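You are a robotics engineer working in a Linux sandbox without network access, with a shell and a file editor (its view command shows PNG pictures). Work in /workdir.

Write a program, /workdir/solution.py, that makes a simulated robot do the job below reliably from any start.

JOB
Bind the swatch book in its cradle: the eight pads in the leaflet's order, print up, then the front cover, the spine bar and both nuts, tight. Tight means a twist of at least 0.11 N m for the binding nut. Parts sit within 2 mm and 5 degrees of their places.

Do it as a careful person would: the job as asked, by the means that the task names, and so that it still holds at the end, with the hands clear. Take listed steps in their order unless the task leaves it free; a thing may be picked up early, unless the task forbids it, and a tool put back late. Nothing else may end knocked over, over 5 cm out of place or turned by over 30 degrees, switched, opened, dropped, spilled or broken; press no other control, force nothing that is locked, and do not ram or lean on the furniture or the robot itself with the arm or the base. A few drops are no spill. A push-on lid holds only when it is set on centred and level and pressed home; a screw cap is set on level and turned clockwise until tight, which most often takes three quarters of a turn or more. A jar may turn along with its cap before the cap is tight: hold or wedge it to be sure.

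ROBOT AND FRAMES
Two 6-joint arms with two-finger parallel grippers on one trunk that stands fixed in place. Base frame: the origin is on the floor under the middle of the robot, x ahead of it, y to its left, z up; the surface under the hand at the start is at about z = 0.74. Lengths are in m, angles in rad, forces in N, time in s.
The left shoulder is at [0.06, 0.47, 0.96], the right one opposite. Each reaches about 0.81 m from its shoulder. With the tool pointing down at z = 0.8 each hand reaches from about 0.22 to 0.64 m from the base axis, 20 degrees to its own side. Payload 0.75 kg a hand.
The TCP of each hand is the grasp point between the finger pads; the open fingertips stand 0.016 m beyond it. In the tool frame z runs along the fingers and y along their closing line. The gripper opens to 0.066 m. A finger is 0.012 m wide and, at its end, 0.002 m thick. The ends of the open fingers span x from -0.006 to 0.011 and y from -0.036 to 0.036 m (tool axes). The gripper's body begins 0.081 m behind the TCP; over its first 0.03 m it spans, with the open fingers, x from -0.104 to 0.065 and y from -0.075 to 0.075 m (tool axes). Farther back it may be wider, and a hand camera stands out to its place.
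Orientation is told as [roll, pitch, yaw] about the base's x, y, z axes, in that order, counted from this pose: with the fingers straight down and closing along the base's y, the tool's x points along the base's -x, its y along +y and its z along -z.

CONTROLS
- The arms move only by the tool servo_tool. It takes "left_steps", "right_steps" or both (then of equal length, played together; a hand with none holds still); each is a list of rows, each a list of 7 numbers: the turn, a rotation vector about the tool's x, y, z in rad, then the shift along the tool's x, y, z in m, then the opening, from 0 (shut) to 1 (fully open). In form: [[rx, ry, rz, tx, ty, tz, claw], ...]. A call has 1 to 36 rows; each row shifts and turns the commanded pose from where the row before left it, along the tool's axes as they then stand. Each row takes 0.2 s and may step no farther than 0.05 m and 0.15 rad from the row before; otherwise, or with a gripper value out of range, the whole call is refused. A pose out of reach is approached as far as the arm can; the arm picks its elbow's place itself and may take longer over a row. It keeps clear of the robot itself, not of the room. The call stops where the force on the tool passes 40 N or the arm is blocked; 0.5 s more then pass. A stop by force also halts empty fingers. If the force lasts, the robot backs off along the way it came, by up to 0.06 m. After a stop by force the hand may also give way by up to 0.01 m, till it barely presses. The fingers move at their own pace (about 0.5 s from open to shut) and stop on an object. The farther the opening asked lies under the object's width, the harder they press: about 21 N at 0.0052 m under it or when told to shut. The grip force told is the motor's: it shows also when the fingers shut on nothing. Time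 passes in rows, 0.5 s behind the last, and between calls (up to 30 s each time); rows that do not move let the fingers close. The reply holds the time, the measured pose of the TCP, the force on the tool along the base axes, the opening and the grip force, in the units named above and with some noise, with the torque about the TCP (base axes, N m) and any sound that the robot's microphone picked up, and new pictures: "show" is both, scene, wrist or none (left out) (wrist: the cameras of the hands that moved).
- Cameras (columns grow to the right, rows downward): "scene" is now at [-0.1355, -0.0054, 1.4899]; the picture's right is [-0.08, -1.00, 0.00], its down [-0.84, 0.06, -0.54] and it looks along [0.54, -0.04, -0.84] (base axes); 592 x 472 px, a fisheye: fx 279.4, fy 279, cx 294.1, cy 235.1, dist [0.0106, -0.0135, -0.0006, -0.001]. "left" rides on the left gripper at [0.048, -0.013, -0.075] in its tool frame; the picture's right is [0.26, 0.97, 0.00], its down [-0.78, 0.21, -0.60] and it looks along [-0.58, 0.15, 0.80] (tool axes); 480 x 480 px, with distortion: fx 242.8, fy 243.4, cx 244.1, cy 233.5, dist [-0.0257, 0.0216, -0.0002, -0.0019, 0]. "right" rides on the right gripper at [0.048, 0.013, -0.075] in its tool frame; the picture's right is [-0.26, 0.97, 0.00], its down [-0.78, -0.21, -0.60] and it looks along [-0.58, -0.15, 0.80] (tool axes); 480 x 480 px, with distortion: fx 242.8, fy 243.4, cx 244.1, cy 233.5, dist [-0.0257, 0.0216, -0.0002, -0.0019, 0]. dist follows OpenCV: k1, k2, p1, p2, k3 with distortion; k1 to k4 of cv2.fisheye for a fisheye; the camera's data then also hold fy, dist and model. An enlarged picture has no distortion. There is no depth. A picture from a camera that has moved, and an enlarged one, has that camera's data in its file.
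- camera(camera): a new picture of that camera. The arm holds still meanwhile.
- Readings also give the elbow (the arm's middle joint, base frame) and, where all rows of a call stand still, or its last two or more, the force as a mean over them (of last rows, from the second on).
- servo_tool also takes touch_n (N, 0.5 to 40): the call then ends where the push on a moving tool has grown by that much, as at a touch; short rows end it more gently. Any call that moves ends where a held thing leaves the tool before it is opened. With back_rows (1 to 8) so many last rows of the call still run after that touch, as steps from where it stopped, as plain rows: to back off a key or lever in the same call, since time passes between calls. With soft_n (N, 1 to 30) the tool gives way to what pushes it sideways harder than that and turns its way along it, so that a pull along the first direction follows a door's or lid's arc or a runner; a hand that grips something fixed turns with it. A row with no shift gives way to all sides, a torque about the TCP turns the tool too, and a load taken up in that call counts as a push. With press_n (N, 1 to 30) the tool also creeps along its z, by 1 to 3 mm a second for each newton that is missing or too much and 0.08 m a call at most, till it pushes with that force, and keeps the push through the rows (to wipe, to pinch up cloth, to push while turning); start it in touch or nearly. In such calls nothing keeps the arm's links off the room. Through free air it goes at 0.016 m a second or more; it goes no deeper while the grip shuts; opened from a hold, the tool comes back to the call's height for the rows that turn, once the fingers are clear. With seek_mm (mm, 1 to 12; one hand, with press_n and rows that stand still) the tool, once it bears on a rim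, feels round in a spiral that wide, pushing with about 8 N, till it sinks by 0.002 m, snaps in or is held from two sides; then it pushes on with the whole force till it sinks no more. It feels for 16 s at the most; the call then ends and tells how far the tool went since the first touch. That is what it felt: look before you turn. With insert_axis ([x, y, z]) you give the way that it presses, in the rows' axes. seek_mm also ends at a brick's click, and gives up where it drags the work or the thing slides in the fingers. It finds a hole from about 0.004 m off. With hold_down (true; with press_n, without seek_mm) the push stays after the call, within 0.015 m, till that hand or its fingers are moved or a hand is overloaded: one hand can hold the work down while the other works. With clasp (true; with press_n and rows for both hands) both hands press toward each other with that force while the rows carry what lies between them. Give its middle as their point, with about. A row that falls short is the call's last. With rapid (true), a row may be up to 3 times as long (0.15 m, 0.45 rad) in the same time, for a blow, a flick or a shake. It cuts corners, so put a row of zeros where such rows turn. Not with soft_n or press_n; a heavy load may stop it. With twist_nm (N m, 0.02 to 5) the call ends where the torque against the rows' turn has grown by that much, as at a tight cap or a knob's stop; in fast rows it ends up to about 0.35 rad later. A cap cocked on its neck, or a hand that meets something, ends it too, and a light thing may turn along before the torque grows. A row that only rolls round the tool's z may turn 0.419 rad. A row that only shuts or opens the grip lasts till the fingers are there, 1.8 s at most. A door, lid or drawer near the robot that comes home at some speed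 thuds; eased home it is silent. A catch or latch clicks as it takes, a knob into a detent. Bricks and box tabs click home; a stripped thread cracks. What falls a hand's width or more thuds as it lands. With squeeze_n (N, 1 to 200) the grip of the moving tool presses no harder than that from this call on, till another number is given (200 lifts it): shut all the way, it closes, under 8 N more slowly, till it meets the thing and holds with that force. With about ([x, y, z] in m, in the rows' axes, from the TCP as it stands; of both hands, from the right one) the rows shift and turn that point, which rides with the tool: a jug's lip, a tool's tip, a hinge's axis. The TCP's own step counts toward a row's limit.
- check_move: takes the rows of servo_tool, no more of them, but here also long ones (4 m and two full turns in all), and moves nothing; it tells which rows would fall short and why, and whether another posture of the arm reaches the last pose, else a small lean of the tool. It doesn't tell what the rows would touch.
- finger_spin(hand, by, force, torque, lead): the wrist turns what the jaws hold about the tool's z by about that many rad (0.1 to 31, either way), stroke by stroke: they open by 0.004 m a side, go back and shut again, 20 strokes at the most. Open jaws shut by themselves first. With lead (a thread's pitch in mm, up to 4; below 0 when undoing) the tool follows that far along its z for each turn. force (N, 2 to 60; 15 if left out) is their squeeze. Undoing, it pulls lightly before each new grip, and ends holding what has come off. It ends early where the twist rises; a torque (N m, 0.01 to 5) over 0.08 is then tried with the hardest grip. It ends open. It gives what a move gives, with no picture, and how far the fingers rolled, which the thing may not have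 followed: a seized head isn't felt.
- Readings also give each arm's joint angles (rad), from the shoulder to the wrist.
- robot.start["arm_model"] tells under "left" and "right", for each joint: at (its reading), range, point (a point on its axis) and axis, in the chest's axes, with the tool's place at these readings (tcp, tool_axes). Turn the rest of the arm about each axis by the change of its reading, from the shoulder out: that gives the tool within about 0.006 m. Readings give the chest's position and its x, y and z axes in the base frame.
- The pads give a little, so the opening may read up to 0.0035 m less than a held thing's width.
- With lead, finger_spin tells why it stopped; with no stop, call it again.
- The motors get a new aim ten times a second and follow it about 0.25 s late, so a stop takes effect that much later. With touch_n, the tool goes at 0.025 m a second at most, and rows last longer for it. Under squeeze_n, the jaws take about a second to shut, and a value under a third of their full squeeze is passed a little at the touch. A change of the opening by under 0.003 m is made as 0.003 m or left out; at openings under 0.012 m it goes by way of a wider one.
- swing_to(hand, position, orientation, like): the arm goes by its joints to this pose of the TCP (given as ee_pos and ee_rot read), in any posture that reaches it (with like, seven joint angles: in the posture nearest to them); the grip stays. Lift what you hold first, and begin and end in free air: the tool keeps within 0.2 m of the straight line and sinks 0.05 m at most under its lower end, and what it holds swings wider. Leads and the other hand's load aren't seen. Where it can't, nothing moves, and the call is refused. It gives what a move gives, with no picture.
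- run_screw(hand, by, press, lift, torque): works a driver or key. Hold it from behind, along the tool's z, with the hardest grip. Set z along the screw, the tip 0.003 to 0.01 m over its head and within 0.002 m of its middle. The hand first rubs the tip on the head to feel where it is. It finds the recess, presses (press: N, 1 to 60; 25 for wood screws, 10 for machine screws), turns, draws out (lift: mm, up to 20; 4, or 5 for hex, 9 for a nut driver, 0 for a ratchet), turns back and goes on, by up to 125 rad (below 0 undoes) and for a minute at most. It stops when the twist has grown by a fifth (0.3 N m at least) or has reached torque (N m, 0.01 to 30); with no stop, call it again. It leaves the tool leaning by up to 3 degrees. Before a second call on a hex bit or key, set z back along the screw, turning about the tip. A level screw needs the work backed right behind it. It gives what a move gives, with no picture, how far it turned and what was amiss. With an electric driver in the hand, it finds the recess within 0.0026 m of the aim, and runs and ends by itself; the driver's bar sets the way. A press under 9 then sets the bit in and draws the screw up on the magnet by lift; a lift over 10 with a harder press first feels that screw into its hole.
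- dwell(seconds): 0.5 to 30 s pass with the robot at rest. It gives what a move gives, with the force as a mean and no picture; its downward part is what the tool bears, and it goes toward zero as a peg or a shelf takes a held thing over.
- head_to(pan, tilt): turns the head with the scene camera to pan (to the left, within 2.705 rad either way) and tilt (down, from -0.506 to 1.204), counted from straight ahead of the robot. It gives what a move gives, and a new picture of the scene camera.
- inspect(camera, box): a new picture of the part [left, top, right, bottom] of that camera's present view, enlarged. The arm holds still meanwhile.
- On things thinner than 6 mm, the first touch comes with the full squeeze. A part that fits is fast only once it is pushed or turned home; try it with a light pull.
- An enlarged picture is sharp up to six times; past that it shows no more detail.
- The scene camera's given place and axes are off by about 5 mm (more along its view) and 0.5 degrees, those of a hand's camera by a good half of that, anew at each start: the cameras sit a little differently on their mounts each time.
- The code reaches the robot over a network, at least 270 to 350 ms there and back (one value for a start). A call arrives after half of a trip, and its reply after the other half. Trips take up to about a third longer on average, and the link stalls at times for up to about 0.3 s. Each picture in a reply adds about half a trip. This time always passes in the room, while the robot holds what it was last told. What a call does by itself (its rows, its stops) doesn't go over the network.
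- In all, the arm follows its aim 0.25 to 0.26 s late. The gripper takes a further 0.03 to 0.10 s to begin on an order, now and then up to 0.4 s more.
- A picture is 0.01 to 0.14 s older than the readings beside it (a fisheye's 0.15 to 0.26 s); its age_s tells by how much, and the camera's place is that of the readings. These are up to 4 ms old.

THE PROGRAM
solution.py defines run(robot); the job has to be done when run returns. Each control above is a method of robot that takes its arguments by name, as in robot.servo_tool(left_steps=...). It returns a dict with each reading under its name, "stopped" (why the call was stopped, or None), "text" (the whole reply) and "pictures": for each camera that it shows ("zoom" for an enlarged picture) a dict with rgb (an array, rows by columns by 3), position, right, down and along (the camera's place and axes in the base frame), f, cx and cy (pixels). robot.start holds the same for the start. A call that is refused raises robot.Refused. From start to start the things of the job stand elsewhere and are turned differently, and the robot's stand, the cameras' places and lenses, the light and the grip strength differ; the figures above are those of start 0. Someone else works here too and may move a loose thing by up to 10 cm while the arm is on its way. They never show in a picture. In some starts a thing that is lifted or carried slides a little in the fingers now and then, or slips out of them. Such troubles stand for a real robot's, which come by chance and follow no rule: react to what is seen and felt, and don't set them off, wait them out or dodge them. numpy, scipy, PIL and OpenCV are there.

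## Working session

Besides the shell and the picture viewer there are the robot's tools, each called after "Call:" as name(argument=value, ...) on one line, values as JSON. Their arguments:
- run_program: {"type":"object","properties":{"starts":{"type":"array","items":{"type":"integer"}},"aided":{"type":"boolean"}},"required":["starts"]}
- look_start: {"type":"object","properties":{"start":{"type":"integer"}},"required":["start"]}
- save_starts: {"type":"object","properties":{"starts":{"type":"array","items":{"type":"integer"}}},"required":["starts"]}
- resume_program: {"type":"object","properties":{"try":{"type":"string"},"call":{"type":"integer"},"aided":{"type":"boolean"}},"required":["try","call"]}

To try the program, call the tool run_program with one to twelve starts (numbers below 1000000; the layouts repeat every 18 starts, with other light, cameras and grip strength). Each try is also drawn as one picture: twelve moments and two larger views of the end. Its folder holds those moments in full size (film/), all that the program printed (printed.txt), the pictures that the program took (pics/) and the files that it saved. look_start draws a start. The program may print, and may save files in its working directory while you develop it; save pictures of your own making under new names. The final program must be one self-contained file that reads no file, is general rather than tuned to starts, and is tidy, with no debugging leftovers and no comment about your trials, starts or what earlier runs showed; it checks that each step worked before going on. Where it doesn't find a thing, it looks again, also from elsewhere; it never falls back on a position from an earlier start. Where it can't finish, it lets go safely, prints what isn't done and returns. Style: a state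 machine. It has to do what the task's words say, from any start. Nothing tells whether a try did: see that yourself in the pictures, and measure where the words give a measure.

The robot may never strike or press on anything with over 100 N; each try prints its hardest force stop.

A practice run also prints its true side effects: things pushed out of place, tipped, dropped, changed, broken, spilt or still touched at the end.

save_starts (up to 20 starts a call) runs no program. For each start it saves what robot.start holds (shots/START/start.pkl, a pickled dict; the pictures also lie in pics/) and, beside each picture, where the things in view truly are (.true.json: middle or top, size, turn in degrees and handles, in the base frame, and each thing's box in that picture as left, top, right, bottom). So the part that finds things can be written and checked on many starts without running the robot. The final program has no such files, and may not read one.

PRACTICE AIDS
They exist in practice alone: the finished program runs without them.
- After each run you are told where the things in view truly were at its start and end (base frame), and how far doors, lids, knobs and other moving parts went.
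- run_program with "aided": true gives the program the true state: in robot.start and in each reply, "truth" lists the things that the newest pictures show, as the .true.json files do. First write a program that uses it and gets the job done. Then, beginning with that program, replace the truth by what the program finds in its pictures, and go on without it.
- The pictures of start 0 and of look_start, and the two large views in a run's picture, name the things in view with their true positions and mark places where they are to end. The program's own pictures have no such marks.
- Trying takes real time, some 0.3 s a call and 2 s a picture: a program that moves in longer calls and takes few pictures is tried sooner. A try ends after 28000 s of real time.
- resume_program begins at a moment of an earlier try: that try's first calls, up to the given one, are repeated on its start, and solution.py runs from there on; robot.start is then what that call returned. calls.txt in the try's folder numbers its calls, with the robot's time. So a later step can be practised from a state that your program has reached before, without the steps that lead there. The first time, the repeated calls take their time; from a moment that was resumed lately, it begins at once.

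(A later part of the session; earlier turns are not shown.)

```bash
cd /workdir; cat src/g_job.py
```

```text
# ---------------------------------------------------------------- the job

NUTS = {"first nut": -POST_X, "second nut": POST_X, "first nut again": -POST_X}
PITCH = 0.0008


def shape_of(name):
    return NUT if name in NUTS else {"cover": COVER, "bar": BAR, "back": BACK}.get(name, PAD)


def distance(A, B):
    return np.linalg.norm((A - B)[:2, 3])


class Binder:
    """The state machine. Each state does one step, checks it and returns the next state."""

    TRIES = 6

    def __init__(self, robot):
        self.robot = robot
        self.arms = [Arm(robot, "left"), Arm(robot, "right")]
        self.head = Head(robot)
        self.todo = ["pads", "cover", "bar", *NUTS]
        self.parts, self.nuts, self.rails, self.misses = {}, [], [], []
        self.stacked, self.top, self.troubles, self.turns = 0.0, BACK, 0, 0.0
        self.arm = self.placer = self.seer = self.origin = self.drawn = None
        self.calibrated = self.on_post = False

    @property
    def shape(self):
        return shape_of(self.todo[0])

    def use(self, arm):
        """Makes an arm the working one, with the other out of its way."""
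        for other in self.arms:
            if other is not arm:
                other.park()
        self.arm = arm

    def done(self):
        self.parts.pop(self.todo.pop(0), None)
        self.on_post = self.todo == ["first nut again"]
        self.troubles, self.misses, self.turns = 0, [], self.turns * self.on_post
        return self.choose

    # -- looking

    def find(self):
        """Updates where the parts lie from the head's pictures; gives the names of those that are needed now and not seen."""
        if self.todo[0] == "pads":
            self.todo[:1] = self.head.read_order() or ["pads"]
        if self.todo[0] == "pads":
            return ["leaflet"]
        found = self.head.survey(self.ground())
        plates = [name for name in self.todo if name not in (*NUTS, "rest")] + ["back"] * (self.top is BACK)
        if not self.head.levelled and all(name in found for name in plates):
            found = self.head.level([name for name in plates if shape_of(name) is PAD], found, self.ground())
        for poses in found.values():
            poses.sort(key=lambda M: sum(distance(M, N) < 0.01 for N in self.misses) // 2)
        self.parts.update({name: found[name][0] for name in plates if name in found})
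        if self.todo[0] not in NUTS:
            return [name for name in (plates[:1] if self.calibrated else plates) if name not in found]
        self.nuts = []
        for M in found.get("nut", []):
            posts = [x for x in NUTS.values()
                     if self.head.aside(M[:3, 3], apply(self.parts["back"], [x, POST_Y, POST_HEIGHT + 0.006])) < 0.014]
            self.on_post |= NUTS[self.todo[0]] in posts
            self.nuts += [] if posts else [M]
        return [] if self.nuts or self.on_post else ["nut"]

    def survey(self):
        self.use(None)
        if self.head.whole is None:
            self.head.turn()
        for _ in Head.AIMS:
            missing = self.find()
            note("survey", missing, {k: np.round(M[:3, 3], 3).tolist() for k, M in self.parts.items()}, [M[:3, 3] * 1e3 for M in self.nuts]); keep("plan", self.head.plan.image if self.head.plan else np.zeros((9, 9, 3)))  #DEV
            truth_all(self)  #DEV
            if not missing:
                return self.choose if self.calibrated else self.calibrate
            self.head.turn()
        raise Trouble("not found: " + ", ".join(missing))

    def sight(self, arm):
        """Finds a hand's camera from the parts in its picture, and refits the arm's errors."""
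        view = arm.look()
        guesses = [self.head.plan.locate(view, np.repeat([0.012, 0.045], 3) * (0.5 if arm.sightings else 1))[0], view.pose]
        best = 0, None, None
        for view.pose in guesses:
            names = [name for name, M in self.parts.items() if name != "back" and 0.03 < (inverse(view.pose) @ M)[2, 3] < 0.35
                     and view.shows(view.project(apply(M, shape_of(name).face))).mean() > 0.4]
            for reach in (18, 8) if names else ():
                fit = Fit([(view, shape_of(name), lambda x, M=self.parts[name]: inverse(view.pose @ small(x)) @ M) for name in names],
                          np.repeat([0.015, 0.08], 3), reach)
                view.pose = view.pose @ small(fit.x)
            support = [fit.support(k, (RIM,)) for k in range(len(names))]
            if sum(support) > best[0] and np.median(support) > 0.6:
                best = sum(support), view.pose, fit.information
        note("sight", arm.hand, best[0], None if best[1] is None else gap(arm.tool @ arm.mount, best[1]) * 1e3)  #DEV
        if best[1] is not None:
            arm.sightings.append((arm.q.copy(), *best[1:]))
            arm.refit()

    def calibrate(self):
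        """Lets both hands look at the parts from several sides, to learn where they truly are."""
        before = dict(self.parts)
        for arm in self.arms:
            self.use(arm)
            arm.sightings, arm.errors = [], 0 * arm.errors
            own = sorted((M[:3, 3] for name, M in self.parts.items() if shape_of(name) is PAD), key=lambda p: arm.inward * p[1])[:4]
            near, far = min(own, key=lambda p: p[0]), max(own, key=lambda p: p[0])
            middle, book = self.parts["bar"][:3, 3], self.parts["back"][:3, 3]
            looks = [((near + far) / 2, 0.13, 0.0, 0.6), (near, 0.1, 0.4, 0.4), (0.3 * near + 0.7 * far, 0.09, -0.6, 0.7),
                     (middle - [0.02, 0.04 * arm.inward, 0], 0.1, 0.0, 0.65), ((book + middle) / 2 - 0.08 * arm.inward * EY, 0.12, -0.5, 0.8),
                     ((near + far) / 2, 0.1, -1.2, 0.6)]
            for point, height, turn, lean in looks:
                arm.travel(frame(leaning(arm.inward * (np.pi / 2 + turn), lean), point + height * EZ))
                arm.mounted = arm.mounted or arm.measure_mount()
                if arm.mounted:
                    self.sight(arm)
            note(arm.hand, "errors", arm.errors * 1e3)  #DEV
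        self.use(None)
        missing = self.find()
        note("moved", missing, {k: np.round(gap(M, self.parts[k])[[0, 1, 5]] * 1e3, 1).tolist() for k, M in before.items() if distance(M, self.parts[k]) > 0.001}); keep("plan", self.head.plan.image)  #DEV
        if missing or any(distance(M, self.parts[name]) > 0.004 for name, M in before.items() if name != "back"):
            raise Trouble("things were moved while the hands looked at them")
        if any(len(arm.sightings) < 4 for arm in self.arms):
            raise Trouble("a hand's camera doesn't show the parts")
        self.calibrated, self.troubles = True, 0
        return self.choose

    def see(self, arm, shape, M, spread, reach, tag, least=0.65):
        """A part's pose by a hand's picture, looked for around M with a spread along and about its axes; None if it isn't there."""
        view, spread = arm.look(), np.array(spread)
        for other in self.arms:
            if other is not arm and other.held is not None:
                Fingers(other.width).hide(view, inverse(view.pose) @ other.tool)
        steps = [2 * sign * np.eye(6)[k] * spread for k in (1, 0, 4, 5, 2) if spread[k] > 0.001 for sign in (1, -1)]
        best = 0.0, None
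        for step in [np.zeros(6)] + steps:
            N, fit = fit_part([view], shape, M @ small(step), spread, reach)
            share = 0.5 if shape is NUT else 0.25
            grade = (1 - share) * fit.support(0, (RIM,)) + share * fit.support(0, (HOLE,))
            if grade > best[0] + 0.02:
                best = grade, N
            if grade > 0.84:
                break
        note(tag, arm.hand, gap(M, best[1] if best[1] is not None else M) * 1e3, best[0], "*" if step.any() else "", None if tag != "above" or best[1] is None else face_colour(view, shape, inverse(view.pose) @ best[1])); snap(tag, view, (shape, best[1] if best[1] is not None else M))  #DEV
        return best[1] if best[0] > least else None

    def see_held(self, reach=8):
        """Finds how the part lies in the working hand."""
        arm, shape = self.arm, self.shape
        spread = [0.002, 0.002, 0.0002, 0.005, 0.005, 1e-5] if shape is NUT else [0.003, 0.003, 0.003, 0.05, 0.05, 0.03]
        M = self.see(arm, shape, arm.tool @ arm.held, spread, reach, "held", 0.5 if shape is NUT else 0.65)
        if M is None or abs(arm.width - shape.width) > 0.005:
            raise Trouble(f"the {self.todo[0]} has left its place in the fingers")
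        arm.held = inverse(arm.tool) @ M

    def seat(self, shape, height):
        """A plate's pose on the posts with its underside at a height over the back cover."""
        return self.parts["back"] @ shift(0, POST_Y - shape.hole_y, height + shape.thickness)

    def see_book(self, arm, top, stacked, places=(-POST_X, POST_X)):
        """Finds posts and the topmost plate of a stack as this arm sees them; True if all of them are there."""
        view, book = arm.look(), self.parts["back"]
        eye, tips = inverse(view.pose), shift(np.mean(places), POST_Y, POST_HEIGHT)
        for name in NUTS.keys() - self.todo:
            view.cover(apply(eye @ book @ shift(NUTS[name], POST_Y, stacked + NUT.thickness), NUT.hull), 3)
        if arm.held is not None:
            view.cover(apply(eye @ arm.tool @ arm.held, self.shape.hull), 3)
        lying = inverse(book) @ self.seat(top, stacked - top.thickness)
        loose = np.array([0.0006, 0.0006, 0.001, 0.02, 0.01, 0.009]) * {BACK: 0.01, BAR: 0.6}.get(top, 1)

        def place(x):
            return book @ tips @ small(x[:6]) @ inverse(tips)

        fit = Fit([(view, top, lambda x: eye @ place(x) @ lying @ small(x[6:]))]
                  + [(view, Posts(stacked, [post]), lambda x: eye @ place(x)) for post in places],
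                  np.r_[0.003, 0.003, 0.0015, 0.005, 0.005, 0.015, loose], 12)
        posts = [fit.support(k + 1, (POST, TIP)) for k in range(len(places))]
        note("book", arm.hand, fit.x * 1e3, fit.support(0, (RIM,)), posts, [fit.support(k + 1, (TIP,)) for k in range(len(places))])  #DEV
        snap("book", view, (top, place(fit.x) @ lying @ small(fit.x[6:])), (Posts(stacked, places), place(fit.x)))  #DEV
        if fit.support(0, (RIM,)) < 0.6 or min(posts) < 0.35:
            return False
        self.parts["back"], self.seer = levelled(place(fit.x) @ tips) @ inverse(tips), arm if len(places) > 1 else None
        return True

    def viewpoint(self, arm, tool):
        """A tool pose over the book, tipped up about its camera as far as it takes to have both posts well in view."""
        eye = shift((tool @ arm.mount)[:3, 3])
        tips = apply(self.parts["back"], Posts(0.0).feet + POST_HEIGHT * EZ)
        for pitch in np.arange(0.0, 0.35, 0.03):
            M = eye @ frame(rot(pitch * unit(np.cross(tool[:3, 2], EZ)))) @ inverse(eye) @ tool
            X = apply(inverse(M @ arm.mount), tips)
            if (np.abs(X[:, :2]) < 0.72 * X[:, 2:]).all():
                break
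        return M

    def visit_book(self, arm, top, stacked, grasp):
        """Looks at the book from one place after another, near those for a grasp; True once it is seen as expected."""
        self.use(arm)
        arm.claw = 1.0
        for along, aside, up in ((0.0, 0.0, 0.035), (0.01, -0.012, 0.045), (-0.01, 0.008, 0.028)):
            arm.travel(self.viewpoint(arm, self.seat(PAD, POST_HEIGHT + up) @ shift(along, aside, 0) @ grasp), 0.85)
            if self.see_book(arm, top, stacked):
                return True
        return False

    def ground(self, nuts=()):
        """What is known to stand on the table, with nuts whose tops are at these poses."""
        boxes = [(M, 0.022, 0.022) for M in nuts]
        for M in self.rails:
            boxes += [(M, RAIL.length, RAIL.width), (M @ shift(0, 0, REST_Z - RAIL_Z), 0.12, RAIL_PITCH)]
        if "back" in self.parts:
            boxes += [(self.parts["back"] @ shift(0, 0, 0.005), 0.18, 0.08), (self.parts["back"] @ shift(0, 0, self.stacked - 0.003), 0.15, 0.052)]
        return Ground(TABLE_Z, boxes)

    # -- taking and leaving

    def take(self, arm, shape, M, grasp):
        """Comes down on a part that lies at about M, and grips it."""
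        nut = shape is NUT
        arm.claw = arm.claw_for(shape, 0.008)
        arm.travel(shift(0, 0, 0.027) @ M @ grasp)
        N = self.see(arm, shape, M, [0.005, 0.005, 0.0002, 0.003, 0.003, 1e-5] if nut else [0.005, 0.005, 0.003, 0.015, 0.015, 0.04], 16, "above")
        if N is not None:
            arm.hover(shift(0, 0, 0.011 if nut else 0.009) @ N @ grasp @ TOE, TOE, (0.0015, 0.003, 0.02, 0.05) if nut else (0.002, 0.004, 0.025, 0.02))
            N = self.see(arm, shape, N, [0.002, 0.002, 0.0002, 0.003, 0.003, 1e-5] if nut else [0.003, 0.003, 0.002, 0.015, 0.015, 0.02], 8, "down")
        if N is None:
            self.misses.append(M)
            raise Trouble(f"the {self.todo[0]} isn't where it was")
        arm.sink(TOE, (N @ grasp @ TOE)[2, 3])
        note("at grasp", gap(N @ grasp, arm.tool) * 1e3)  #DEV
        arm.fingers(0.0, 5, squeeze_n=200 if nut else 14)
        note("width", arm.width)  #DEV
        if abs(arm.width - shape.width) > 0.005:
            raise Trouble(f"the {self.todo[0]} isn't in the fingers")
        arm.held = inverse(arm.tool) @ N

    @staticmethod
    def release(arm, rise=0.035):
        arm.fingers(min(1.0, (arm.width + 0.014) / arm.FULL_WIDTH))
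        arm.held = None
        arm.rise(rise)

    def put_down(self, goal):
        """Sets the part in the working hand down with its top at a pose."""
        arm = self.arm
        arm.travel(shift(0, 0, 0.02) @ goal @ inverse(arm.held))
        arm.hover(shift(0, 0, 0.006) @ goal, arm.held, (0.0015, 0.003, 0.03, 0.04))
        arm.sink(arm.held, goal[2, 3] - 0.001, 0.004)
        self.release(arm)

    def choose(self):
        if SHORT[0]: shorten(self)  #DEV
        if not self.todo:
            return self.finish
        if self.todo[0] in NUTS:
            return self.screw if self.on_post else self.choose_nut
        return self.return_rest if self.todo[0] == "rest" else self.choose_plate

    def pick(self):
        self.use(self.picker)
        self.take(self.arm, self.shape, self.origin, self.grasp)
        if self.shape in (PAD, COVER) and abs(self.origin[2, 3] - self.shape.thickness - RAIL_Z) < 0.004:
            self.rails = [M for M in self.rails if distance(M, self.origin) > 0.05] + [self.origin @ shift(0, 0, -self.shape.thickness)]
        self.arm.rise(0.035)
        self.see_held(16)
        if self.shape is NUT:
            return self.set_nut if self.placer else self.relay_nut
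        return self.thread if self.placer is self.arm else self.hand_over

    # -- plates

    def choose_plate(self):
        """Settles which arm picks the next plate and which one threads it, and how they grip it."""
        shape, self.origin = self.shape, self.parts[self.todo[0]]
        seats = [self.seat(shape, height + 0.003) for height in (self.stacked, POST_HEIGHT)]
< truncated lines 283-302 >
...f.origin[:3, 1]
        rails = (shift(k * RAIL_PITCH * way - PAD.thickness * EZ) @ self.origin for k in (2, 3, 1))
        return next((R for R in rails if all(distance(R, M) > 0.05 for M in self.parts.values())
                     and any(distance(R, M) < 0.11 for M in self.rails)), None)

    def slide_rest(self, arm, rail, way):
        """Grips a rest by an emptied rail and slides it over the table."""
        self.use(arm)
        _, grasp = best_grasp(arm, RAIL, [rail, shift(way) @ rail], 0.004)
        if grasp is None:
            raise Trouble("the rest is out of reach")
        arm.claw = arm.claw_for(RAIL, 0.013)
        arm.travel(shift(0, 0, 0.025) @ rail @ grasp)
        arm.hover(shift(0, 0, 0.012) @ rail @ grasp @ TOE, TOE, (0.003, 0.004, 0.03, 0.02))
        reached = arm.sink(TOE, (rail @ grasp @ TOE)[2, 3])
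        snap("rail", arm.look(), (RAIL, rail))  #DEV
        if reached:
            arm.fingers(0.0, 5, squeeze_n=14)
        note("rail", reached, arm.width)  #DEV
        if not reached or abs(arm.width - RAIL.width) > 0.005:
            raise Trouble("the rest's rail isn't in the fingers")
        start = arm.tool
        arm.glide(shift(way) @ start, 0.005, free=False)
        moved = shift((arm.tool - start)[:3, 3] * [1, 1, 0])
        note("slid", way * 1e3, gap(start, arm.tool) * 1e3, moved[:3, 3] * 1e3, arm.force)  #DEV
        self.release(arm)
        self.rails = [moved @ M if abs((inverse(rail) @ M)[0, 3]) < 0.02 else M for M in self.rails]
        return moved @ rail

    def draw_rest(self):
        """Draws a rest nearer along its row, as far as it takes to reach the next pad."""
        arm = min(self.arms, key=lambda a: np.linalg.norm(self.origin[:3, 3] - a.chain.shoulder))
        rail = self.free_rail()
        ways = [length * unit((rail - self.origin)[:3, 3] * [1, 1, 0]) for length in np.arange(0.04, 0.13, 0.01)]
        way = next((w for w in ways if best_grasp(arm, PAD, [shift(w) @ self.origin], 0.011, 0.05)[0] < 3.5), ways[-1])
        self.drawn = arm, self.slide_rest(arm, rail, way), -way
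        self.todo.insert(1, "rest")
        return self.survey

    def return_rest(self):
        self.slide_rest(*self.drawn)
        self.drawn = None
        self.done()
        return self.survey

    def hand_over(self):
        """Holds the plate out between the arms, and lets the other hand take it by its free end."""
        giver, taker, ground = self.arm, self.placer, Ground(RAIL_Z + PAD.thickness)
        places = [flat(x, y, 0.805, yaw_of(self.parts["back"])) for x in (0.34, 0.38, 0.42) for y in (-0.05, 0.0, 0.05)]
        place = min(places, key=lambda M: strain(giver, M @ inverse(giver.held), ground) + strain(taker, M @ self.placing, ground)
                    + np.hypot(M[0, 3] - 0.4, M[1, 3]))
        giver.travel(place @ inverse(giver.held))
        self.see_held()
        self.take(taker, self.shape, giver.tool @ giver.held, self.placing)
        self.release(giver)
        self.use(taker)
        self.see_held(16)
        return self.thread

    def thread(self):
        """Brings the plate's holes over the posts, lowers it onto the stack and lets go."""
        arm, shape = self.arm, self.shape
        holes = shift(0, shape.hole_y, -shape.thickness)
        for turn in (0.0, 0.0, 0.006, -0.006):
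            floor, goal = self.parts["back"][2, 3], self.seat(shape, POST_HEIGHT + 0.003) @ holes @ flat(0, 0, 0, turn)
            arm.travel(shift(0, 0, 0.011) @ goal @ inverse(arm.held @ holes), 0.87)
            self.see_held(12)
            arm.hover(goal, arm.held @ holes, (0.0006, 0.002, 0.02, 0.006))
            snap("hover", arm.look(), (shape, arm.tool @ arm.held), (Posts(0.05), self.parts["back"]))  #DEV
            entered = floor + POST_HEIGHT - 0.004
            sunk = arm.sink(arm.held @ holes, entered, 0.005) or arm.dip(arm.held @ holes, entered, 0.012) < entered + 0.001
            self.see_held(12)
            if sunk and apply(arm.tool @ arm.held, shape.holes)[:, 2].max() - shape.thickness < floor + POST_HEIGHT - 0.0015:
                break
            arm.lift(arm.held @ holes, floor + POST_HEIGHT + 0.008)
        else:
            raise Trouble(f"the {self.todo[0]} doesn't go on the posts")
        toes = apply(inverse(arm.held), [Fingers(arm.width).corners(Fingers.TOE, side) for side in (1, -1)])
        low = max(self.stacked, 0.004) + max(0.0, -shape.thickness - toes[:, 2].min()) + 0.001
        arm.sink(arm.held @ holes, floor + low, over=goal[:3, 3])
        note("released", ((arm.tool @ arm.held @ holes)[2, 3] - floor - self.stacked) * 1e3, (low - self.stacked) * 1e3)  #DEV
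        self.release(arm, floor + POST_HEIGHT + 0.03 - arm.tool[2, 3])
        return self.check_plate

    def check_plate(self):
        """Sees that the plate has gone down on the stack."""
        stacked = self.stacked + self.shape.thickness
        if not self.visit_book(self.arm, self.shape, stacked, self.placing):
            raise Trouble(f"the {self.todo[0]} doesn't lie on the book")
        self.stacked, self.top = stacked, self.shape
        self.done()
        return self.survey if self.todo[0] in NUTS else self.choose

    # -- nuts

    def post(self, height):
        return apply(self.parts["back"], [NUTS[self.todo[0]], POST_Y, height])

    def obstacles(self):
        """The ground with the loose nuts and the other post's."""
        return self.ground(self.nuts + [self.parts["back"] @ shift(-NUTS[self.todo[0]], POST_Y, POST_HEIGHT + 0.006)])

    def choose_nut(self):
        """Settles which arm takes a nut to the next post; where none reaches both, the nut goes by way of an emptied rail."""
        if not self.nuts:
            return self.survey
        nut = min(self.nuts, key=lambda M: sum(distance(M, N) < 0.01 for N in self.misses) // 2)
        self.nuts = [M for M in self.nuts if M is not nut]
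        ground, plans = self.obstacles(), []
        rail = min(self.rails, key=lambda M: np.hypot(M[0, 3] - 0.35, M[1, 3])) @ shift(0, 0, NUT.thickness)
        depth = 0.01 if nut[2, 3] < RAIL_Z else 0.0075
        for arm in self.arms:
            for lean in np.radians([25, 33, 38, 42, 45]):
                cost, origin = best_azimuth(arm, nut[:3, 3], lean, ground)
                cost += ((lean - 0.58) / 0.2) ** 2
                for placer, point, extra in ((arm, self.post(POST_HEIGHT + 0.009), 0), (None, rail[:3, 3], 12)):
                    if np.isfinite(cost) and (placer or distance(nut, rail) > 0.02):
                        more, goal = best_azimuth(arm, point, lean, ground)
                        plans.append((cost + more + extra, arm, origin, nut_grasp(lean, depth), placer, goal))
        cost, self.picker, self.origin, self.grasp, self.placer, self.placing = min(plans, key=lambda p: p[0], default=[np.inf] * 6)
        if np.isinf(cost):
            self.misses += [nut, nut]
            raise Trouble("the nut is out of reach")
        note("nut plan", cost, self.picker.hand, bool(self.placer), np.degrees([np.arccos(-self.grasp[2, 2]), yaw_of(self.origin), yaw_of(self.placing)]))  #DEV
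        return self.pick

    def relay_nut(self):
        self.put_down(self.placing)
        self.nuts.insert(0, self.placing)
        return self.choose_nut

    def feel_tip(self):
        """Sets the nut on the cover beside its post; gives the height at which it would rest on the post's tip."""
        arm, cover = self.arm, self.stacked - BAR.thickness
        spot = flat(*apply(self.parts["back"], [0.7 * NUTS[self.todo[0]], -0.011, cover]), yaw_of(self.placing))
        if SHORT[0]: cover = POST_HEIGHT; spot = flat(*self.post(cover), yaw_of(self.placing)) @ shift(0, 0.0025 * arm.inward, 0)  #DEV
        arm.travel(shift(0, 0, 0.022) @ spot @ inverse(arm.held @ NUT.underside), 0.87)
        self.see_held(10)
        arm.hover(shift(0, 0, 0.009) @ spot, arm.held @ NUT.underside, (0.002 - 0.0013 * SHORT[0], 0.003, 0.02, 0.05))
        error = arm.dip(arm.held @ NUT.underside, spot[2, 3] - 0.007) - spot[2, 3]
        note("touch", error * 1e3); snap("touch", arm.look(), (NUT, arm.tool @ arm.held))  #DEV
        arm.rise(0.025)
        if abs(error) > 0.006:
            raise Trouble("the book isn't as high as it should be")
        return self.post(POST_HEIGHT + error)[2]

    def set_nut(self):
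        """Presses the nut over the post's tip, down to the thread, and lets go."""
        arm, tip = self.arm, self.feel_tip()

        def over_tip(height):
            return flat(*self.post(0.0)[:2], tip + height, yaw_of(self.placing))

        for back, along, aside in ((0.03, 0, 0), (0.034, 0, 0), (0.026, 0.9, 0), (0.03, -0.9, 0), (0.022, 0, 0.9), (0.03, 0, -0.9)):
            arm.travel(over_tip(0.014) @ shift(-back, 0, 0) @ inverse(arm.held @ NUT.underside), 0.85)
            self.see_held(10)
            if not self.see_book(arm, self.top, self.stacked, [NUTS[self.todo[0]]]):
                continue
            point = arm.held @ NUT.underside
            if SHORT[0] and back == 0.03 and not along + aside: along, aside, _ = trial_offset(self) * 1e3; note("offset", along, aside)  #DEV
            arm.glide(over_tip(0.014) @ inverse(point))
            arm.hover(shift(-0.008 * arm.dip_line(point)[0]) @ over_tip(0.001) @ shift(0.001 * along, 0.001 * aside, 0), point, (0.0005, 0.0015, 0.02, 0.05))
            depth = tip - arm.dip(point, tip - 0.007)
            note("TRIAL", arm.hand, depth * 1e3, ((arm.tool @ point)[:3, 3] - self.post(POST_HEIGHT)) * 1e3); snap("sunk", arm.look(), (NUT, arm.tool @ arm.held))  #DEV
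            if SHORT[0] and self.todo[0] == "second nut": depth = -1  #DEV
            if 0.0022 < depth < 0.0055 or self.holds_on(point):
                self.release(arm, 0.03)
                snap("left", arm.look())  #DEV
                self.on_post = True
                return self.screw
            arm.lift(point, tip + 0.012)
        raise Trouble("the nut doesn't go on the post")

    def holds_on(self, point):
        """Tries the nut with a light pull. If the book comes along, sets it back and gives True."""
        arm, height = self.arm, (self.arm.tool @ point)[2, 3]
        before = arm.look()
        arm.lift(point, height + 0.003)
        after = arm.look()
        x, y = np.meshgrid(np.linspace(-0.08, 0.08, 160), np.linspace(-0.03, 0.03, 60))
        cover = apply(self.parts["back"], np.stack([x, y, np.full_like(x, self.stacked - BAR.thickness)], -1))
        if SHORT[0]: cover[..., 2] += 0.003  #DEV
        first, second = before.project(cover), after.project(cover)
        seen = before.shows(first) & after.shows(first) & after.shows(second)
        came, stayed = (np.corrcoef(before.colours(first)[seen].ravel(), after.colours(uv)[seen].ravel())[0, 1] for uv in (first, second))
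        note("PULL", ((arm.tool @ point)[2, 3] - height) * 1e3, seen.sum(), came, stayed); snap("lifted", after)  #DEV
        if came > stayed:
            arm.dip(point, height - 0.005)
            note("back down", ((arm.tool @ point)[2, 3] - height) * 1e3)  #DEV
        return came > stayed

    def centre(self, winder, end, top):
        """Sees the nut from one end of the stroke and moves that end onto it."""
        M = self.see(self.arm, NUT, flat(*winder.spots[end, :2], top, 0), [0.002, 0.002, 0.0002, 0.01, 0.01, 1e-5], 12, "nut")
        if M is not None:
            winder.spots[end, :2] = M[:2, 3]
        return M is not None

    def screw(self):
        """Turns the nut down, stroke by stroke, until it twists back hard."""
        if SKIP[0]: self.todo[:] = self.todo[:2 if self.todo[0] == "first nut" else 1]; return self.done()  #DEV
        point, ground = self.post(self.stacked + 0.0025), self.obstacles()
        cost, lean, azimuths, arm = min(((*best_stroke(arm, point, ground), arm) for arm in self.arms), key=lambda p: p[0] + 2 * (p[3] is not self.arm))
        if np.isinf(cost):
            raise Trouble("the post is out of reach")
        note("stroke plan", arm.hand, cost, np.degrees([lean, *azimuths]))  #DEV
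        self.use(arm)
        winder = Winder(arm, point, lean, azimuths)
        arm.claw = Winder.OPEN
        arm.travel(winder.pose(0, 0.022 * EZ), 0.87)
        top, seen = self.post(self.stacked + NUT.thickness + max(0.0, 0.0047 - PITCH * self.turns))[2], []
        for lift in (0.018, 0.009, 0.004, 0.001):
            for end in (1, 0):
                winder.practise(end, lift)
                if lift > 0.005:
                    seen.append(self.centre(winder, end, top))
            if lift > 0.005 and not any(seen):
                self.on_post = False
                raise Trouble("the nut isn't on its post")
        firm = int(self.todo[0] == "first nut again")
        while firm < 2:
            if self.turns > 12:
                raise Trouble("the nut doesn't get tight")
            for _ in range(4):
                if winder.practise(0, gain=0.4):
                    break
                winder.practise(1)
            firm = firm + 1 if winder.stroke() > 0.15 else 0
            self.turns += (azimuths[0] - azimuths[1]) / (2 * np.pi)
            truth_note(self, winder)  #DEV
        arm.fingers(Winder.OPEN)
        arm.rise(0.03)
        return self.done()

    # -- ending

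    def recover(self):
        """Puts back what a hand still holds, frees both hands and looks again."""
        self.seer = None
        for arm in sorted(self.arms, key=lambda a: a is self.arm):
            if arm.held is not None:
                arm.fingers(arm.claw)
            if arm is self.arm and arm.held is not None and arm.width > 0.008:
                arm.rise(max(0.01, BACK_Z + POST_HEIGHT + 0.035 - arm.tool[2, 3]))
                places = [self.origin] + [M @ shift(0, 0, self.shape.thickness) for M in self.rails if self.shape is not NUT]
                self.put_down(min(places, key=lambda M: strain(arm, M @ inverse(arm.held), Ground(TABLE_Z)) + 3 * (M is not self.origin)))
            elif not arm.parked:
                self.release(arm, 0.02)
        return self.survey

    def finish(self):
        self.use(None)
        print("The book is bound.")

    def give_up(self):
        for step in (self.recover, lambda: self.use(None)):
            try:
                step()
            except Exception as trouble:
                print("While letting go:", trouble)
        print("Not done:", ", ".join(self.todo))

    def run(self, state=None):
        state = state or self.survey
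        while state:
            checkpoint(self, state)  #DEV
            try:
                state = state()
            except Exception as trouble:
                print(f"In {state.__name__}: {trouble}")
                if not isinstance(trouble, Trouble): import traceback; note(traceback.format_exc())  #DEV
                note("TROUBLE", trouble); trouble_picture(self)  #DEV
                self.troubles += 1
                state = self.recover if self.troubles < self.TRIES else self.give_up
```

```bash
cd /workdir; sed -n 280,304p src/g_job.py; cat src/b_arm.py
```

```text
        """Settles which arm picks the next plate and which one threads it, and how they grip it."""
        shape, self.origin = self.shape, self.parts[self.todo[0]]
        seats = [self.seat(shape, height + 0.003) for height in (self.stacked, POST_HEIGHT)]
        room = max(0.0, self.origin[2, 3] - shape.thickness - REST_Z - 0.001)
        plans = []
        for arm, other in (self.arms, self.arms[::-1]):
            cost, grasp = best_grasp(arm, shape, [self.origin] + seats, min(room, 0.006))
            plans.append((cost, arm, grasp, arm, grasp))
            if cost > 5:
                (first, picking), (second, placing) = best_grasp(arm, shape, [self.origin], room, 0.05), best_grasp(other, shape, seats, 0.006)
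                plans.append((first + second + 4 + 50 * (first > 9), arm, picking, other, placing))
        cost, self.picker, self.grasp, self.placer, self.placing = min(plans, key=lambda p: p[0])
        if cost > 50 and shape is PAD and self.drawn is None and self.free_rail() is not None:
            return self.draw_rest
        if np.isinf(cost):
            raise Trouble(f"the {self.todo[0]} is out of reach")
        if self.seer is not self.placer and not self.visit_book(self.placer, self.top, self.stacked, self.placing):
            raise Trouble("the book isn't as it was")
        return self.pick

    def free_rail(self):
        """An emptied rail in the same row as the next pad, nearer to the robot; None if there is none."""
        way = -np.sign(self.origin[0, 1]) * self.origin[:3, 1]
        rails = (shift(k * RAIL_PITCH * way - PAD.thickness * EZ) @ self.origin for k in (2, 3, 1))
        return next((R for R in rails if all(distance(R, M) > 0.05 for M in self.parts.values())


# ---------------------------------------------------------------- arms

class Trouble(Exception):
    """A step did not work out."""


class Arm:
    """One arm: its readings, the play of its joints, and the map from readings to where the tool truly is."""

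    JOINT_NOISE = np.array([1.0, 3.5, 4.0, 2.0, 3.0, 3.0]) * 1e-3
    # offsets of the six joints, then shift and turn of the shoulder, then of the tool
    ERROR_SPREAD = np.repeat([0.03, 0.008, 0.01, 0.0015, 0.005], [6, 3, 3, 3, 3])
    FULL_WIDTH = 0.066

    def __init__(self, robot, hand):
        self.robot, self.hand = robot, hand
        self.chain = Chain(robot.start, hand)
        self.inward = -np.sign(self.chain.shoulder[1])
        self.claw = self.told_claw = 1.0
        self.parked, self.mounted, self.held = False, False, None
        self.sag = np.array([0, 0.02, 0.008, 0, 0, 0.0])
        self.play = np.array([1.5, 11, 6, 2, 2, 2]) * 1e-3
        self.doubt = np.array([np.diag([(2 * n) ** 2, (0.3 * p) ** 2]) for n, p in zip(self.JOINT_NOISE, self.play)])
        self.errors = np.zeros(len(self.ERROR_SPREAD))
        self.sightings = []
        self.read(robot.start)
        self.command = self.chain.pose(self.q)
        self.mount = inverse(self.chain.pose(self.q)) @ View(robot.start["pictures"][hand]).pose

    def read(self, reply):
        h = self.hand
        q = self.chain.joints(reply[h + "_joint angles"])
        M = self.chain.pose(q)
        miss = np.r_[np.array(reply[h + "_ee_pos"]) - M[:3, 3], rotvec(from_angles(reply[h + "_ee_rot"]) @ M[:3, :3].T)]
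        weight = np.repeat([1 / 0.08, 1 / 1.2], 3)
        J = self.chain.jacobian(q) * weight[:, None]
        self.q = q + np.linalg.solve(J.T @ J + np.eye(6) / 0.55 ** 2, J.T @ (miss * weight))
        self.width, self.force, self.moment = reply[h + "_width"], np.array(reply[h + "_contact_force"]), np.array(reply[h + "_moment"])
        if hasattr(self, "command"): record(self)  #DEV

    # -- where the tool truly is

    def place(self, q, errors=None):
        """The tool's pose on the table for joint readings q."""
        e = self.errors if errors is None else errors
        base = shift(self.chain.shoulder)
        return base @ small(e[6:12]) @ inverse(base) @ self.chain.pose(q + e[:6]) @ small(e[12:])

    def refit(self):
        """Fits the arm's errors to the camera poses that pictures of the table have given."""
        floor = np.diag(np.repeat([0.0006, 0.003], 3) ** 2)
        weights = [np.linalg.cholesky(np.linalg.inv(np.linalg.inv(known) + floor)).T for _, _, known in self.sightings]

        def misses(e):
            return np.concatenate([e / self.ERROR_SPREAD] + [
                w @ gap(camera, self.place(q, e) @ self.mount) for (q, camera, _), w in zip(self.sightings, weights)])

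        self.errors = least_squares(misses, self.errors, loss="soft_l1", f_scale=2, x_scale=0.01).x

    @property
    def tool(self):
        return self.place(self.q)

    def joints_for(self, M, within=2e-5):
        q = self.chain.solve(M)
        wish = M
        for _ in range(6):
            miss = inverse(self.place(q)) @ M
            if np.abs(miss - np.eye(4)).max() < within:
                break
            wish = wish @ miss
            q = self.chain.solve(wish)
        return q

    def margin(self, q):
        """How far the joints stay from their limits and the elbow from straight, in rad. The wrist's rolls need more."""
        low, high = self.chain.range.T
        rolls = (high - np.abs(q))[[3, 5]].min() * np.sin(q[4]) - 0.02
        return min((q - low).min(), (high - q).min() + 0.02, 0.25 * (q[2] - self.chain.crook - 0.2), 0.3 * (q[4] - 0.12), rolls)

    def look(self):
        view = View(self.robot.camera(camera=self.hand)["pictures"][self.hand])
        view.pose = self.tool @ self.mount
        Fingers(self.width).hide(view, inverse(self.mount))
        return view

    def measure_mount(self):
        """Finds the camera's place on the gripper from the fingers' outline at two openings."""
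        views = []
        for claw in (0.3, 1.0):
            self.fingers(claw)
            views.append((View(self.robot.camera(camera=self.hand)["pictures"][self.hand]), Fingers(self.width)))
        for guess in (shift(x, y, 0) for x in (0, 0.005, -0.005) for y in (0, 0.005, -0.005)):
            fit = Fit([(view, shape, lambda x: inverse(self.mount) @ guess @ small(x)) for view, shape in views],
                      np.repeat([0.004, 0.005], 3), 16)
            if min(fit.support(0), fit.support(1)) > 0.75:
                self.mount = inverse(guess @ small(fit.x)) @ self.mount
                return True
        return False

    # -- moving

    @property
    def aim(self):
        return self.chain.solve(self.command)

    def within(self, q):
        low, high = self.chain.range.T
        return np.clip(q, np.maximum(low + 0.002, [-9, -9, self.chain.crook + 0.08, -9, -9, -9]), high - 0.002)

    def row(self, M):
        """The row that takes the command to a pose, as far as the joints go. The robot keeps four decimals of it."""
        aim = self.aim
        move = np.round(gap(self.command, self.chain.pose(self.within(aim + wrap(self.chain.solve(M) - aim)))), 4)
        self.command = self.command @ small(move)
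        return [*move[3:].tolist(), *move[:3].tolist(), float(self.claw)]

    def play_rows(self, rows, **options):
        """Sends rows, after one for the fingers if their opening is new; gives why the arm stopped, or None."""
        if self.claw != self.told_claw:
            rows = [[0, 0, 0, 0, 0, 0, float(self.claw)]] + rows
        self.told_claw, self.parked = self.claw, False
        for k in range(0, len(rows), 36):
            try:
                reply = self.robot.servo_tool(**{self.hand + "_steps": rows[k:k + 36]}, **options)
            except self.robot.Refused:
                for row in reversed(rows[k:]):
                    self.command = self.command @ inverse(small(row[3:6] + row[:3]))
                raise
            self.read(reply)
            if reply["stopped"]:
                self.command = self.chain.pose(self.q)
                return reply["stopped"]
        lag = gap(self.command, self.chain.pose(self.q))
        if np.linalg.norm(lag[:3]) > 0.05 or np.linalg.norm(lag[3:]) > 0.15:
            self.restart()
            return "it doesn't follow"
        return None

    def restart(self):
        """Gives the arm a command that is known, right where it is."""
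        aim = self.within(self.q - self.sag)
        self.command = self.chain.pose(aim)
        self.read(self.robot.swing_to(hand=self.hand, position=self.command[:3, 3].tolist(), orientation=angles_of(self.command[:3, :3]),
                                      like=self.chain.readings(aim)))

    def rows(self, aims, step):
        """Rows that take the command through these joint positions, at most a step at a time."""
        aims, rows = [self.within(aim) for aim in aims], []
        for last, aim in zip([self.aim] + aims, aims):
            count, longest = 1 + int(np.abs(aim - last).max() / (4 * step)), 1.0
            while longest > step:
                poses = [self.chain.pose(q) for q in np.linspace(last, aim, count + 1)]
                moves = np.array([gap(A, B) for A, B in zip(poses, poses[1:])])
                longest = max(np.linalg.norm(moves[:, :3], axis=1).max(), np.linalg.norm(moves[:, 3:], axis=1).max() / 3.5)
                count = max(count + 1, int(count * longest / step))
            rows += [self.row(M) for M in poses[1:]]
        return rows

    def learn(self, way):
        """Refines each joint's sag and play from where it came to rest after moving one way."""
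        for j in np.flatnonzero(way):
            H = np.array([1.0, -way[j]])
            P = self.doubt[j] + np.diag([(0.7 * self.JOINT_NOISE[j]) ** 2, 0])
            gain = P @ H / (H @ P @ H + (0.7 * self.JOINT_NOISE[j]) ** 2)
            change = gain * (self.q[j] - self.aim[j] - H @ [self.sag[j], self.play[j]])
            self.sag[j] += change[0]
            self.play[j] = np.clip(self.play[j] + change[1], 0, 0.02)
            self.doubt[j] = P - np.outer(gain, H @ P)

    def follow(self, path, step=0.03, free=True, **options):
        """Goes through joint positions in one move; one through free air also tells about the joints."""
        aims, last = [], self.q
        for q in path:
            way = np.where(np.abs(q - last) > 0.003, np.sign(q - last), 0)
            aims += [last - self.sag + way * self.play, q - self.sag + way * self.play][len(aims) > 0:]
            last = q
        stopped = self.play_rows(self.rows(aims, step), **options)
        if free and not stopped:
            self.learn(way)
        return stopped

    def line(self, start, goal, spacing=0.025):
        whole = gap(start, goal)
        count = int(1 + np.linalg.norm(whole[:3]) / spacing + np.linalg.norm(whole[3:]) / (8 * spacing))
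        return [self.joints_for(between(start, goal, k / count)) for k in range(1, count + 1)]

    def glide(self, goal, step=0.012, free=True):
        """Moves the tool along a straight line."""
        if self.follow(self.line(self.tool, goal), step, free):
            raise Trouble(f"the {self.hand} arm met something")

    def travel(self, goal, height=0.885):
        """Rises to a safe height, crosses over and comes down on the goal."""
        start = self.tool
        up, over = (shift(0, 0, max(0.0, height - M[2, 3])) @ M for M in (start, goal))
        path = self.line(start, up) if start[2, 3] < height - 0.005 else []
        path += self.line(up, over, 0.08) + (self.line(over, goal) if goal[2, 3] < height else [])
        if self.follow(path):
            raise Trouble(f"the {self.hand} arm met something")

    def park(self):
        if not self.parked:
            self.travel(frame(leaning(0.94 * self.inward, 0.5), [0.36, -0.45 * self.inward, 0.98]))
            self.parked = True

    def shifts(self, steps, turn=np.zeros(3)):
        """Rows that shift the tool by these steps along the table's axes, and turn it in the first of them."""
        inverse_jacobian = np.linalg.inv(self.chain.jacobian(self.q))
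        here = self.tool[:3, 3]
        gain = np.column_stack([self.place(self.q + 1e-5 * dq)[:3, 3] - here for dq in inverse_jacobian.T[:3]]) / 1e-5
        M = frame(rot(turn) @ self.command[:3, :3], self.command[:3, 3])
        return [self.row(shift(np.linalg.solve(gain, way)) @ M) for way in np.cumsum(steps, axis=0)]

    def miss(self, goal, point):
        """The shift and the turn by which a frame that rides with the tool falls short of a goal."""
        now = self.tool @ point
        return np.r_[goal[:3, 3] - now[:3, 3], rotvec(goal[:3, :3] @ now[:3, :3].T)]

    def come_again(self, change, turn):
        """Rises and comes down by the same way each time, so that friction acts alike, with a shift and a turn."""
        aside = 0.001 * unit(np.cross(EZ, self.tool[:3, 3] - self.chain.shoulder))
        steps = [0.01 * EZ] * 2 + [0.004 * EZ + 2 * aside + change / 2] * 2 + [-2.5 * aside] * 2 + [0 * EZ, aside] + [-0.004 * EZ] * 7
        if self.play_rows(self.shifts(steps[:2]) + self.shifts(steps[2:], turn)):
            raise Trouble(f"the {self.hand} arm met something")

    def hover(self, goal, point, slack, tries=14):
        """Brings a frame that rides with the tool down on a goal, within a slack: sideways, in height, tilt and turn.

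        Each arrival scatters, so later misses are made up for only in part."""
        for k in range(tries):
            miss = self.miss(goal, point)
            turn = np.clip(miss[3:], -0.08, 0.08) * (np.abs(miss[3:]) > 0.7 * np.array(slack)[[2, 2, 3]]).any()
            sure = np.clip(miss[:3], -0.0015, 0.0015) * (1 - max(0.3, 1 / max(k, 1)))
            self.come_again(np.clip(miss[:3] - sure, -0.03, 0.03) - np.cross(turn, (self.tool @ point - self.tool)[:3, 3]), turn)
            miss = self.miss(goal, point)
            note("  hover", miss * 1e3)  #DEV
            if (np.abs([np.hypot(*miss[:2]), miss[2], np.hypot(*miss[3:5]), miss[5]]) <= np.multiply(slack, 1 + 0.05 * k)).all():
                return True
        return False

    def sink(self, point, height, step=0.008, over=None):
        """Lowers a frame that rides with the tool to a height, keeping it over a spot; False if something holds it up."""
        lead, now = 0.0, (self.tool @ point)[:3, 3]
        while now[2] > height + 0.0007:
            down = np.clip(0.7 * (now[2] - height), 0.0012, step)
            back = np.zeros(3)
            if over is not None:
                outward = unit((now - self.chain.shoulder) * [1, 1, 0])
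                back = 0.4 * np.clip(outward @ (over - now), -0.002, 0.002) * outward
            count = int(np.ceil(down / 0.006))
            stopped = self.play_rows(self.shifts([(back - down * EZ) / count] * count))
            before, now = now, (self.tool @ point)[:3, 3]
            lead = max(0.0, lead + down - (before - now)[2])
            note("  sink", now * 1e3, lead * 1e3)  #DEV
            if stopped:
                return False
            if lead > 0.005:
                self.rise(lead)
                return False
        return True

    def dip_line(self, point):
        """The way of a frame that rides with the tool, and of the joints, per unit that the shoulder alone lowers it."""
        turn = 1e-4 * np.eye(6)[1]
        way = ((self.place(self.q + turn) - self.tool) @ point)[:3, 3]
        return way / -way[2], turn / -way[2]

    def nod(self, point, down):
        """Lowers the command of a frame that rides with the tool by the shoulder alone; gives the frame's height.

        Friction holds the other joints meanwhile, so that what the tool bears on isn't shoved aside."""
        if self.play_rows(self.rows([self.aim + down * self.dip_line(point)[1]], 0.006)):
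            raise Trouble(f"the {self.hand} arm met something")
        return (self.tool @ point)[2, 3]

    def dip(self, point, height, push=0.008):
        """Nods down toward a height, till the command leads by a push, and eases off again; gives the height reached."""
        lead, now = 0.0, (self.tool @ point)[2, 3]
        while now > height + 0.0007 and lead < push - 0.0005:
            down = min(0.004, max(0.0015, now - height), push - lead)
            before, now = now, self.nod(point, down)
            lead = max(0.0, lead + down - (before - now))
            note("  dip", (self.tool @ point)[:3, 3] * 1e3, lead * 1e3, self.force)  #DEV
        if lead > 0.002:
            self.nod(point, -lead)
        return now

    def lift(self, point, height):
        """Nods back up to a height."""
        if not any(self.nod(point, -0.004) > height for _ in range(20)):
            raise Trouble(f"the {self.hand} arm doesn't come free")

    def rise(self, height):
        count = int(np.ceil(height / 0.006))
        if self.play_rows(self.shifts([height / count * EZ] * count)):
            raise Trouble(f"the {self.hand} arm met something")

    def fingers(self, claw, rows=3, **options):
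        self.claw = claw
        self.play_rows([[0, 0, 0, 0, 0, 0, float(claw)]] * rows, **options)

    def claw_for(self, shape, gap):
        return min(1.0, (shape.width + 2 * gap) / self.FULL_WIDTH)
```

```bash
cd /workdir; for d in runs/042_*; do echo == $d; grep -E "touch|TRIAL|PULL|back down|TROUBLE|offset" $d/log.txt | cut -c1-150; done
```

```text
== runs/042_start36
  89 TROUBLE the first nut isn't where it was
 119 touch -1.196
 124 offset 0.8633 0.8335
 136 TRIAL right 3.47 [-0.67  0.31 -6.32]
 160 touch -1.096
 165 offset 0.7048 0.9712
 177 TRIAL right 0.005931 [-0.08  0.36  0.01]
 186 PULL 5.65 7693 0.8587 0.9565
 203 TRIAL right 3.693 [-0.64 -0.72 -2.98]
 212 PULL 6.144 7699 0.9329 0.8801
 215 back down 6.109
== runs/042_start37
 114 touch -0.4137
 119 offset 0.5242 -1.079
 132 TRIAL right 3.731 [ 1.28 -0.72 -3.94]
 155 touch 0.8874
 160 offset 1.122 0.9954
 171 TRIAL right 0.1287 [0.26 2.33 0.02]
 182 PULL 5.951 7704 0.8832 0.9793
 198 TRIAL right 3.78 [ 0.75 -0.13 -3.94]
 209 PULL 3.455 7762 0.927 0.9486
 225 TROUBLE the nut doesn't go on the post
 230 TROUBLE the right arm met something
 247 TROUBLE not found: nut
 260 TROUBLE not found: nut
 273 TROUBLE not found: nut
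 286 TROUBLE not found: nut
== runs/042_start39
 134 touch -1.612
 139 offset 1.2 0.01597
 150 TRIAL left 3.645 [ 0.35 -0.74 -4.61]
 198 touch -0.7645
 203 offset 0.3846 1.137
 220 TRIAL left 0.4657 [ 2.78  1.06 -0.83]
 232 PULL 4.508 2485 0.9334 0.8961
 235 back down 13.54
== runs/042_start40
  94 TROUBLE the right arm met something
 124 touch -1.731
 129 offset 0.6305 -0.6422
 142 TRIAL right 3.544 [ 0.15 -0.42 -4.86]
 159 TROUBLE not found: nut
 172 TROUBLE not found: nut
 185 TROUBLE not found: nut
 198 TROUBLE not found: nut
 211 TROUBLE not found: nut
 224 TROUBLE not found: nut
== runs/042_start42
 108 touch -2.628
 113 offset -1.01 0.6481
 122 TRIAL right -0.04792 [-1.26 -0.31 -1.69]
 132 PULL 3.378 3693 0.9758 0.9922
 150 TRIAL right 3.67 [-0.6  -0.5  -4.58]
 176 touch -1.133
 181 offset -1.5 0.02504
 192 TRIAL right -0.239 [ 0.25 -1.46 -1.18]
 201 PULL 3.017 7851 0.9 0.9846
 217 TRIAL right -0.3504 [ 0.95 -0.43 -1.18]
 227 PULL 6.442 7829 0.8374 0.9628
 246 TRIAL right 3.742 [ 0.17  0.71 -5.85]
 257 PULL 6.596 7749 0.897 0.8443
 262 back down 6.498
== runs/042_start44
 112 touch -2.5
 117 offset 1.492 -0.1551
 127 TRIAL right -0.008757 [ 1.26  1.04 -1.69]
 137 PULL 4.641 3125 0.9872 0.9323
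 141 back down 3.13
 163 touch -1.773
 168 offset -0.04562 -1.199
 180 TRIAL right 3.592 [ 0.56 -0.83 -3.97]
 190 PULL 3.693 7774 0.9635 0.9378
 193 back down 5.395
== runs/042_start45
 106 touch -0.223
 111 offset -1.281 0.7799
 121 TRIAL right 3.203 [-1.29 -1.65 -3.39]
 147 touch -0.4832
 152 offset -1.001 0.6625
 161 TRIAL right 0.3513 [-1.17 -1.21 -0.49]
 170 PULL 3.089 7849 0.9273 0.9901
 188 TRIAL right 2.494 [ 0.09  0.3  -5.53]
 198 PULL 5.862 7717 0.9251 0.8225
 201 back down 6.062
== runs/042_start47
  62 TROUBLE the right arm met something
 129 touch -3.03
 134 offset 0.891 -0.8038
 144 TRIAL right 0.1387 [ 1.99 -0.46 -2.25]
 156 PULL 9.809 2737 0.9597 0.7326
 160 back down 11.46
 187 touch -2.464
 192 offset -1.004 1.115
 202 TRIAL right -0.1352 [-2.08  0.78 -2.41]
 213 PULL 5.27 7102 0.9015 0.9848
 229 TRIAL right -0.2444 [ 1.78 -0.31 -1.8 ]
 239 PULL 4.277 7018 0.8657 0.9705
 257 TRIAL right 3.549 [-0.04  0.34 -7.24]
 268 PULL 4.246 7191 0.9642 0.9613
 271 back down 5.802
== runs/042_start51
 101 touch 0.7263
 106 offset 0.1493 -0.8875
 115 TRIAL right 3.93 [-0.76 -0.71 -2.5 ]
 124 TROUBLE the second nut isn't where it was
 151 touch 3.055
 156 offset 0.6589 -1.348
 165 TRIAL right 3.57 [ 0.92 -0.86 -1.12]
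 176 PULL 5.928 6726 0.944 0.8718
 179 back down 6.794
== runs/042_start52
 135 touch -0.9479
 140 offset -0.7987 -0.8956
 151 TRIAL left 0.2169 [-1.69  0.47 -0.68]
 160 PULL 4.202 7951 0.9385 0.9911
 175 TRIAL left 3.465 [-1.16 -0.03 -4.47]
 202 touch -4.559
 222 TROUBLE the nut doesn't go on the post
 246 TROUBLE the second nut isn't where it was
 255 TROUBLE the second nut isn't where it was
 264 TROUBLE the second nut isn't where it was
 273 TROUBLE the second nut isn't where it was
 291 TROUBLE the second nut isn't in the fingers
```

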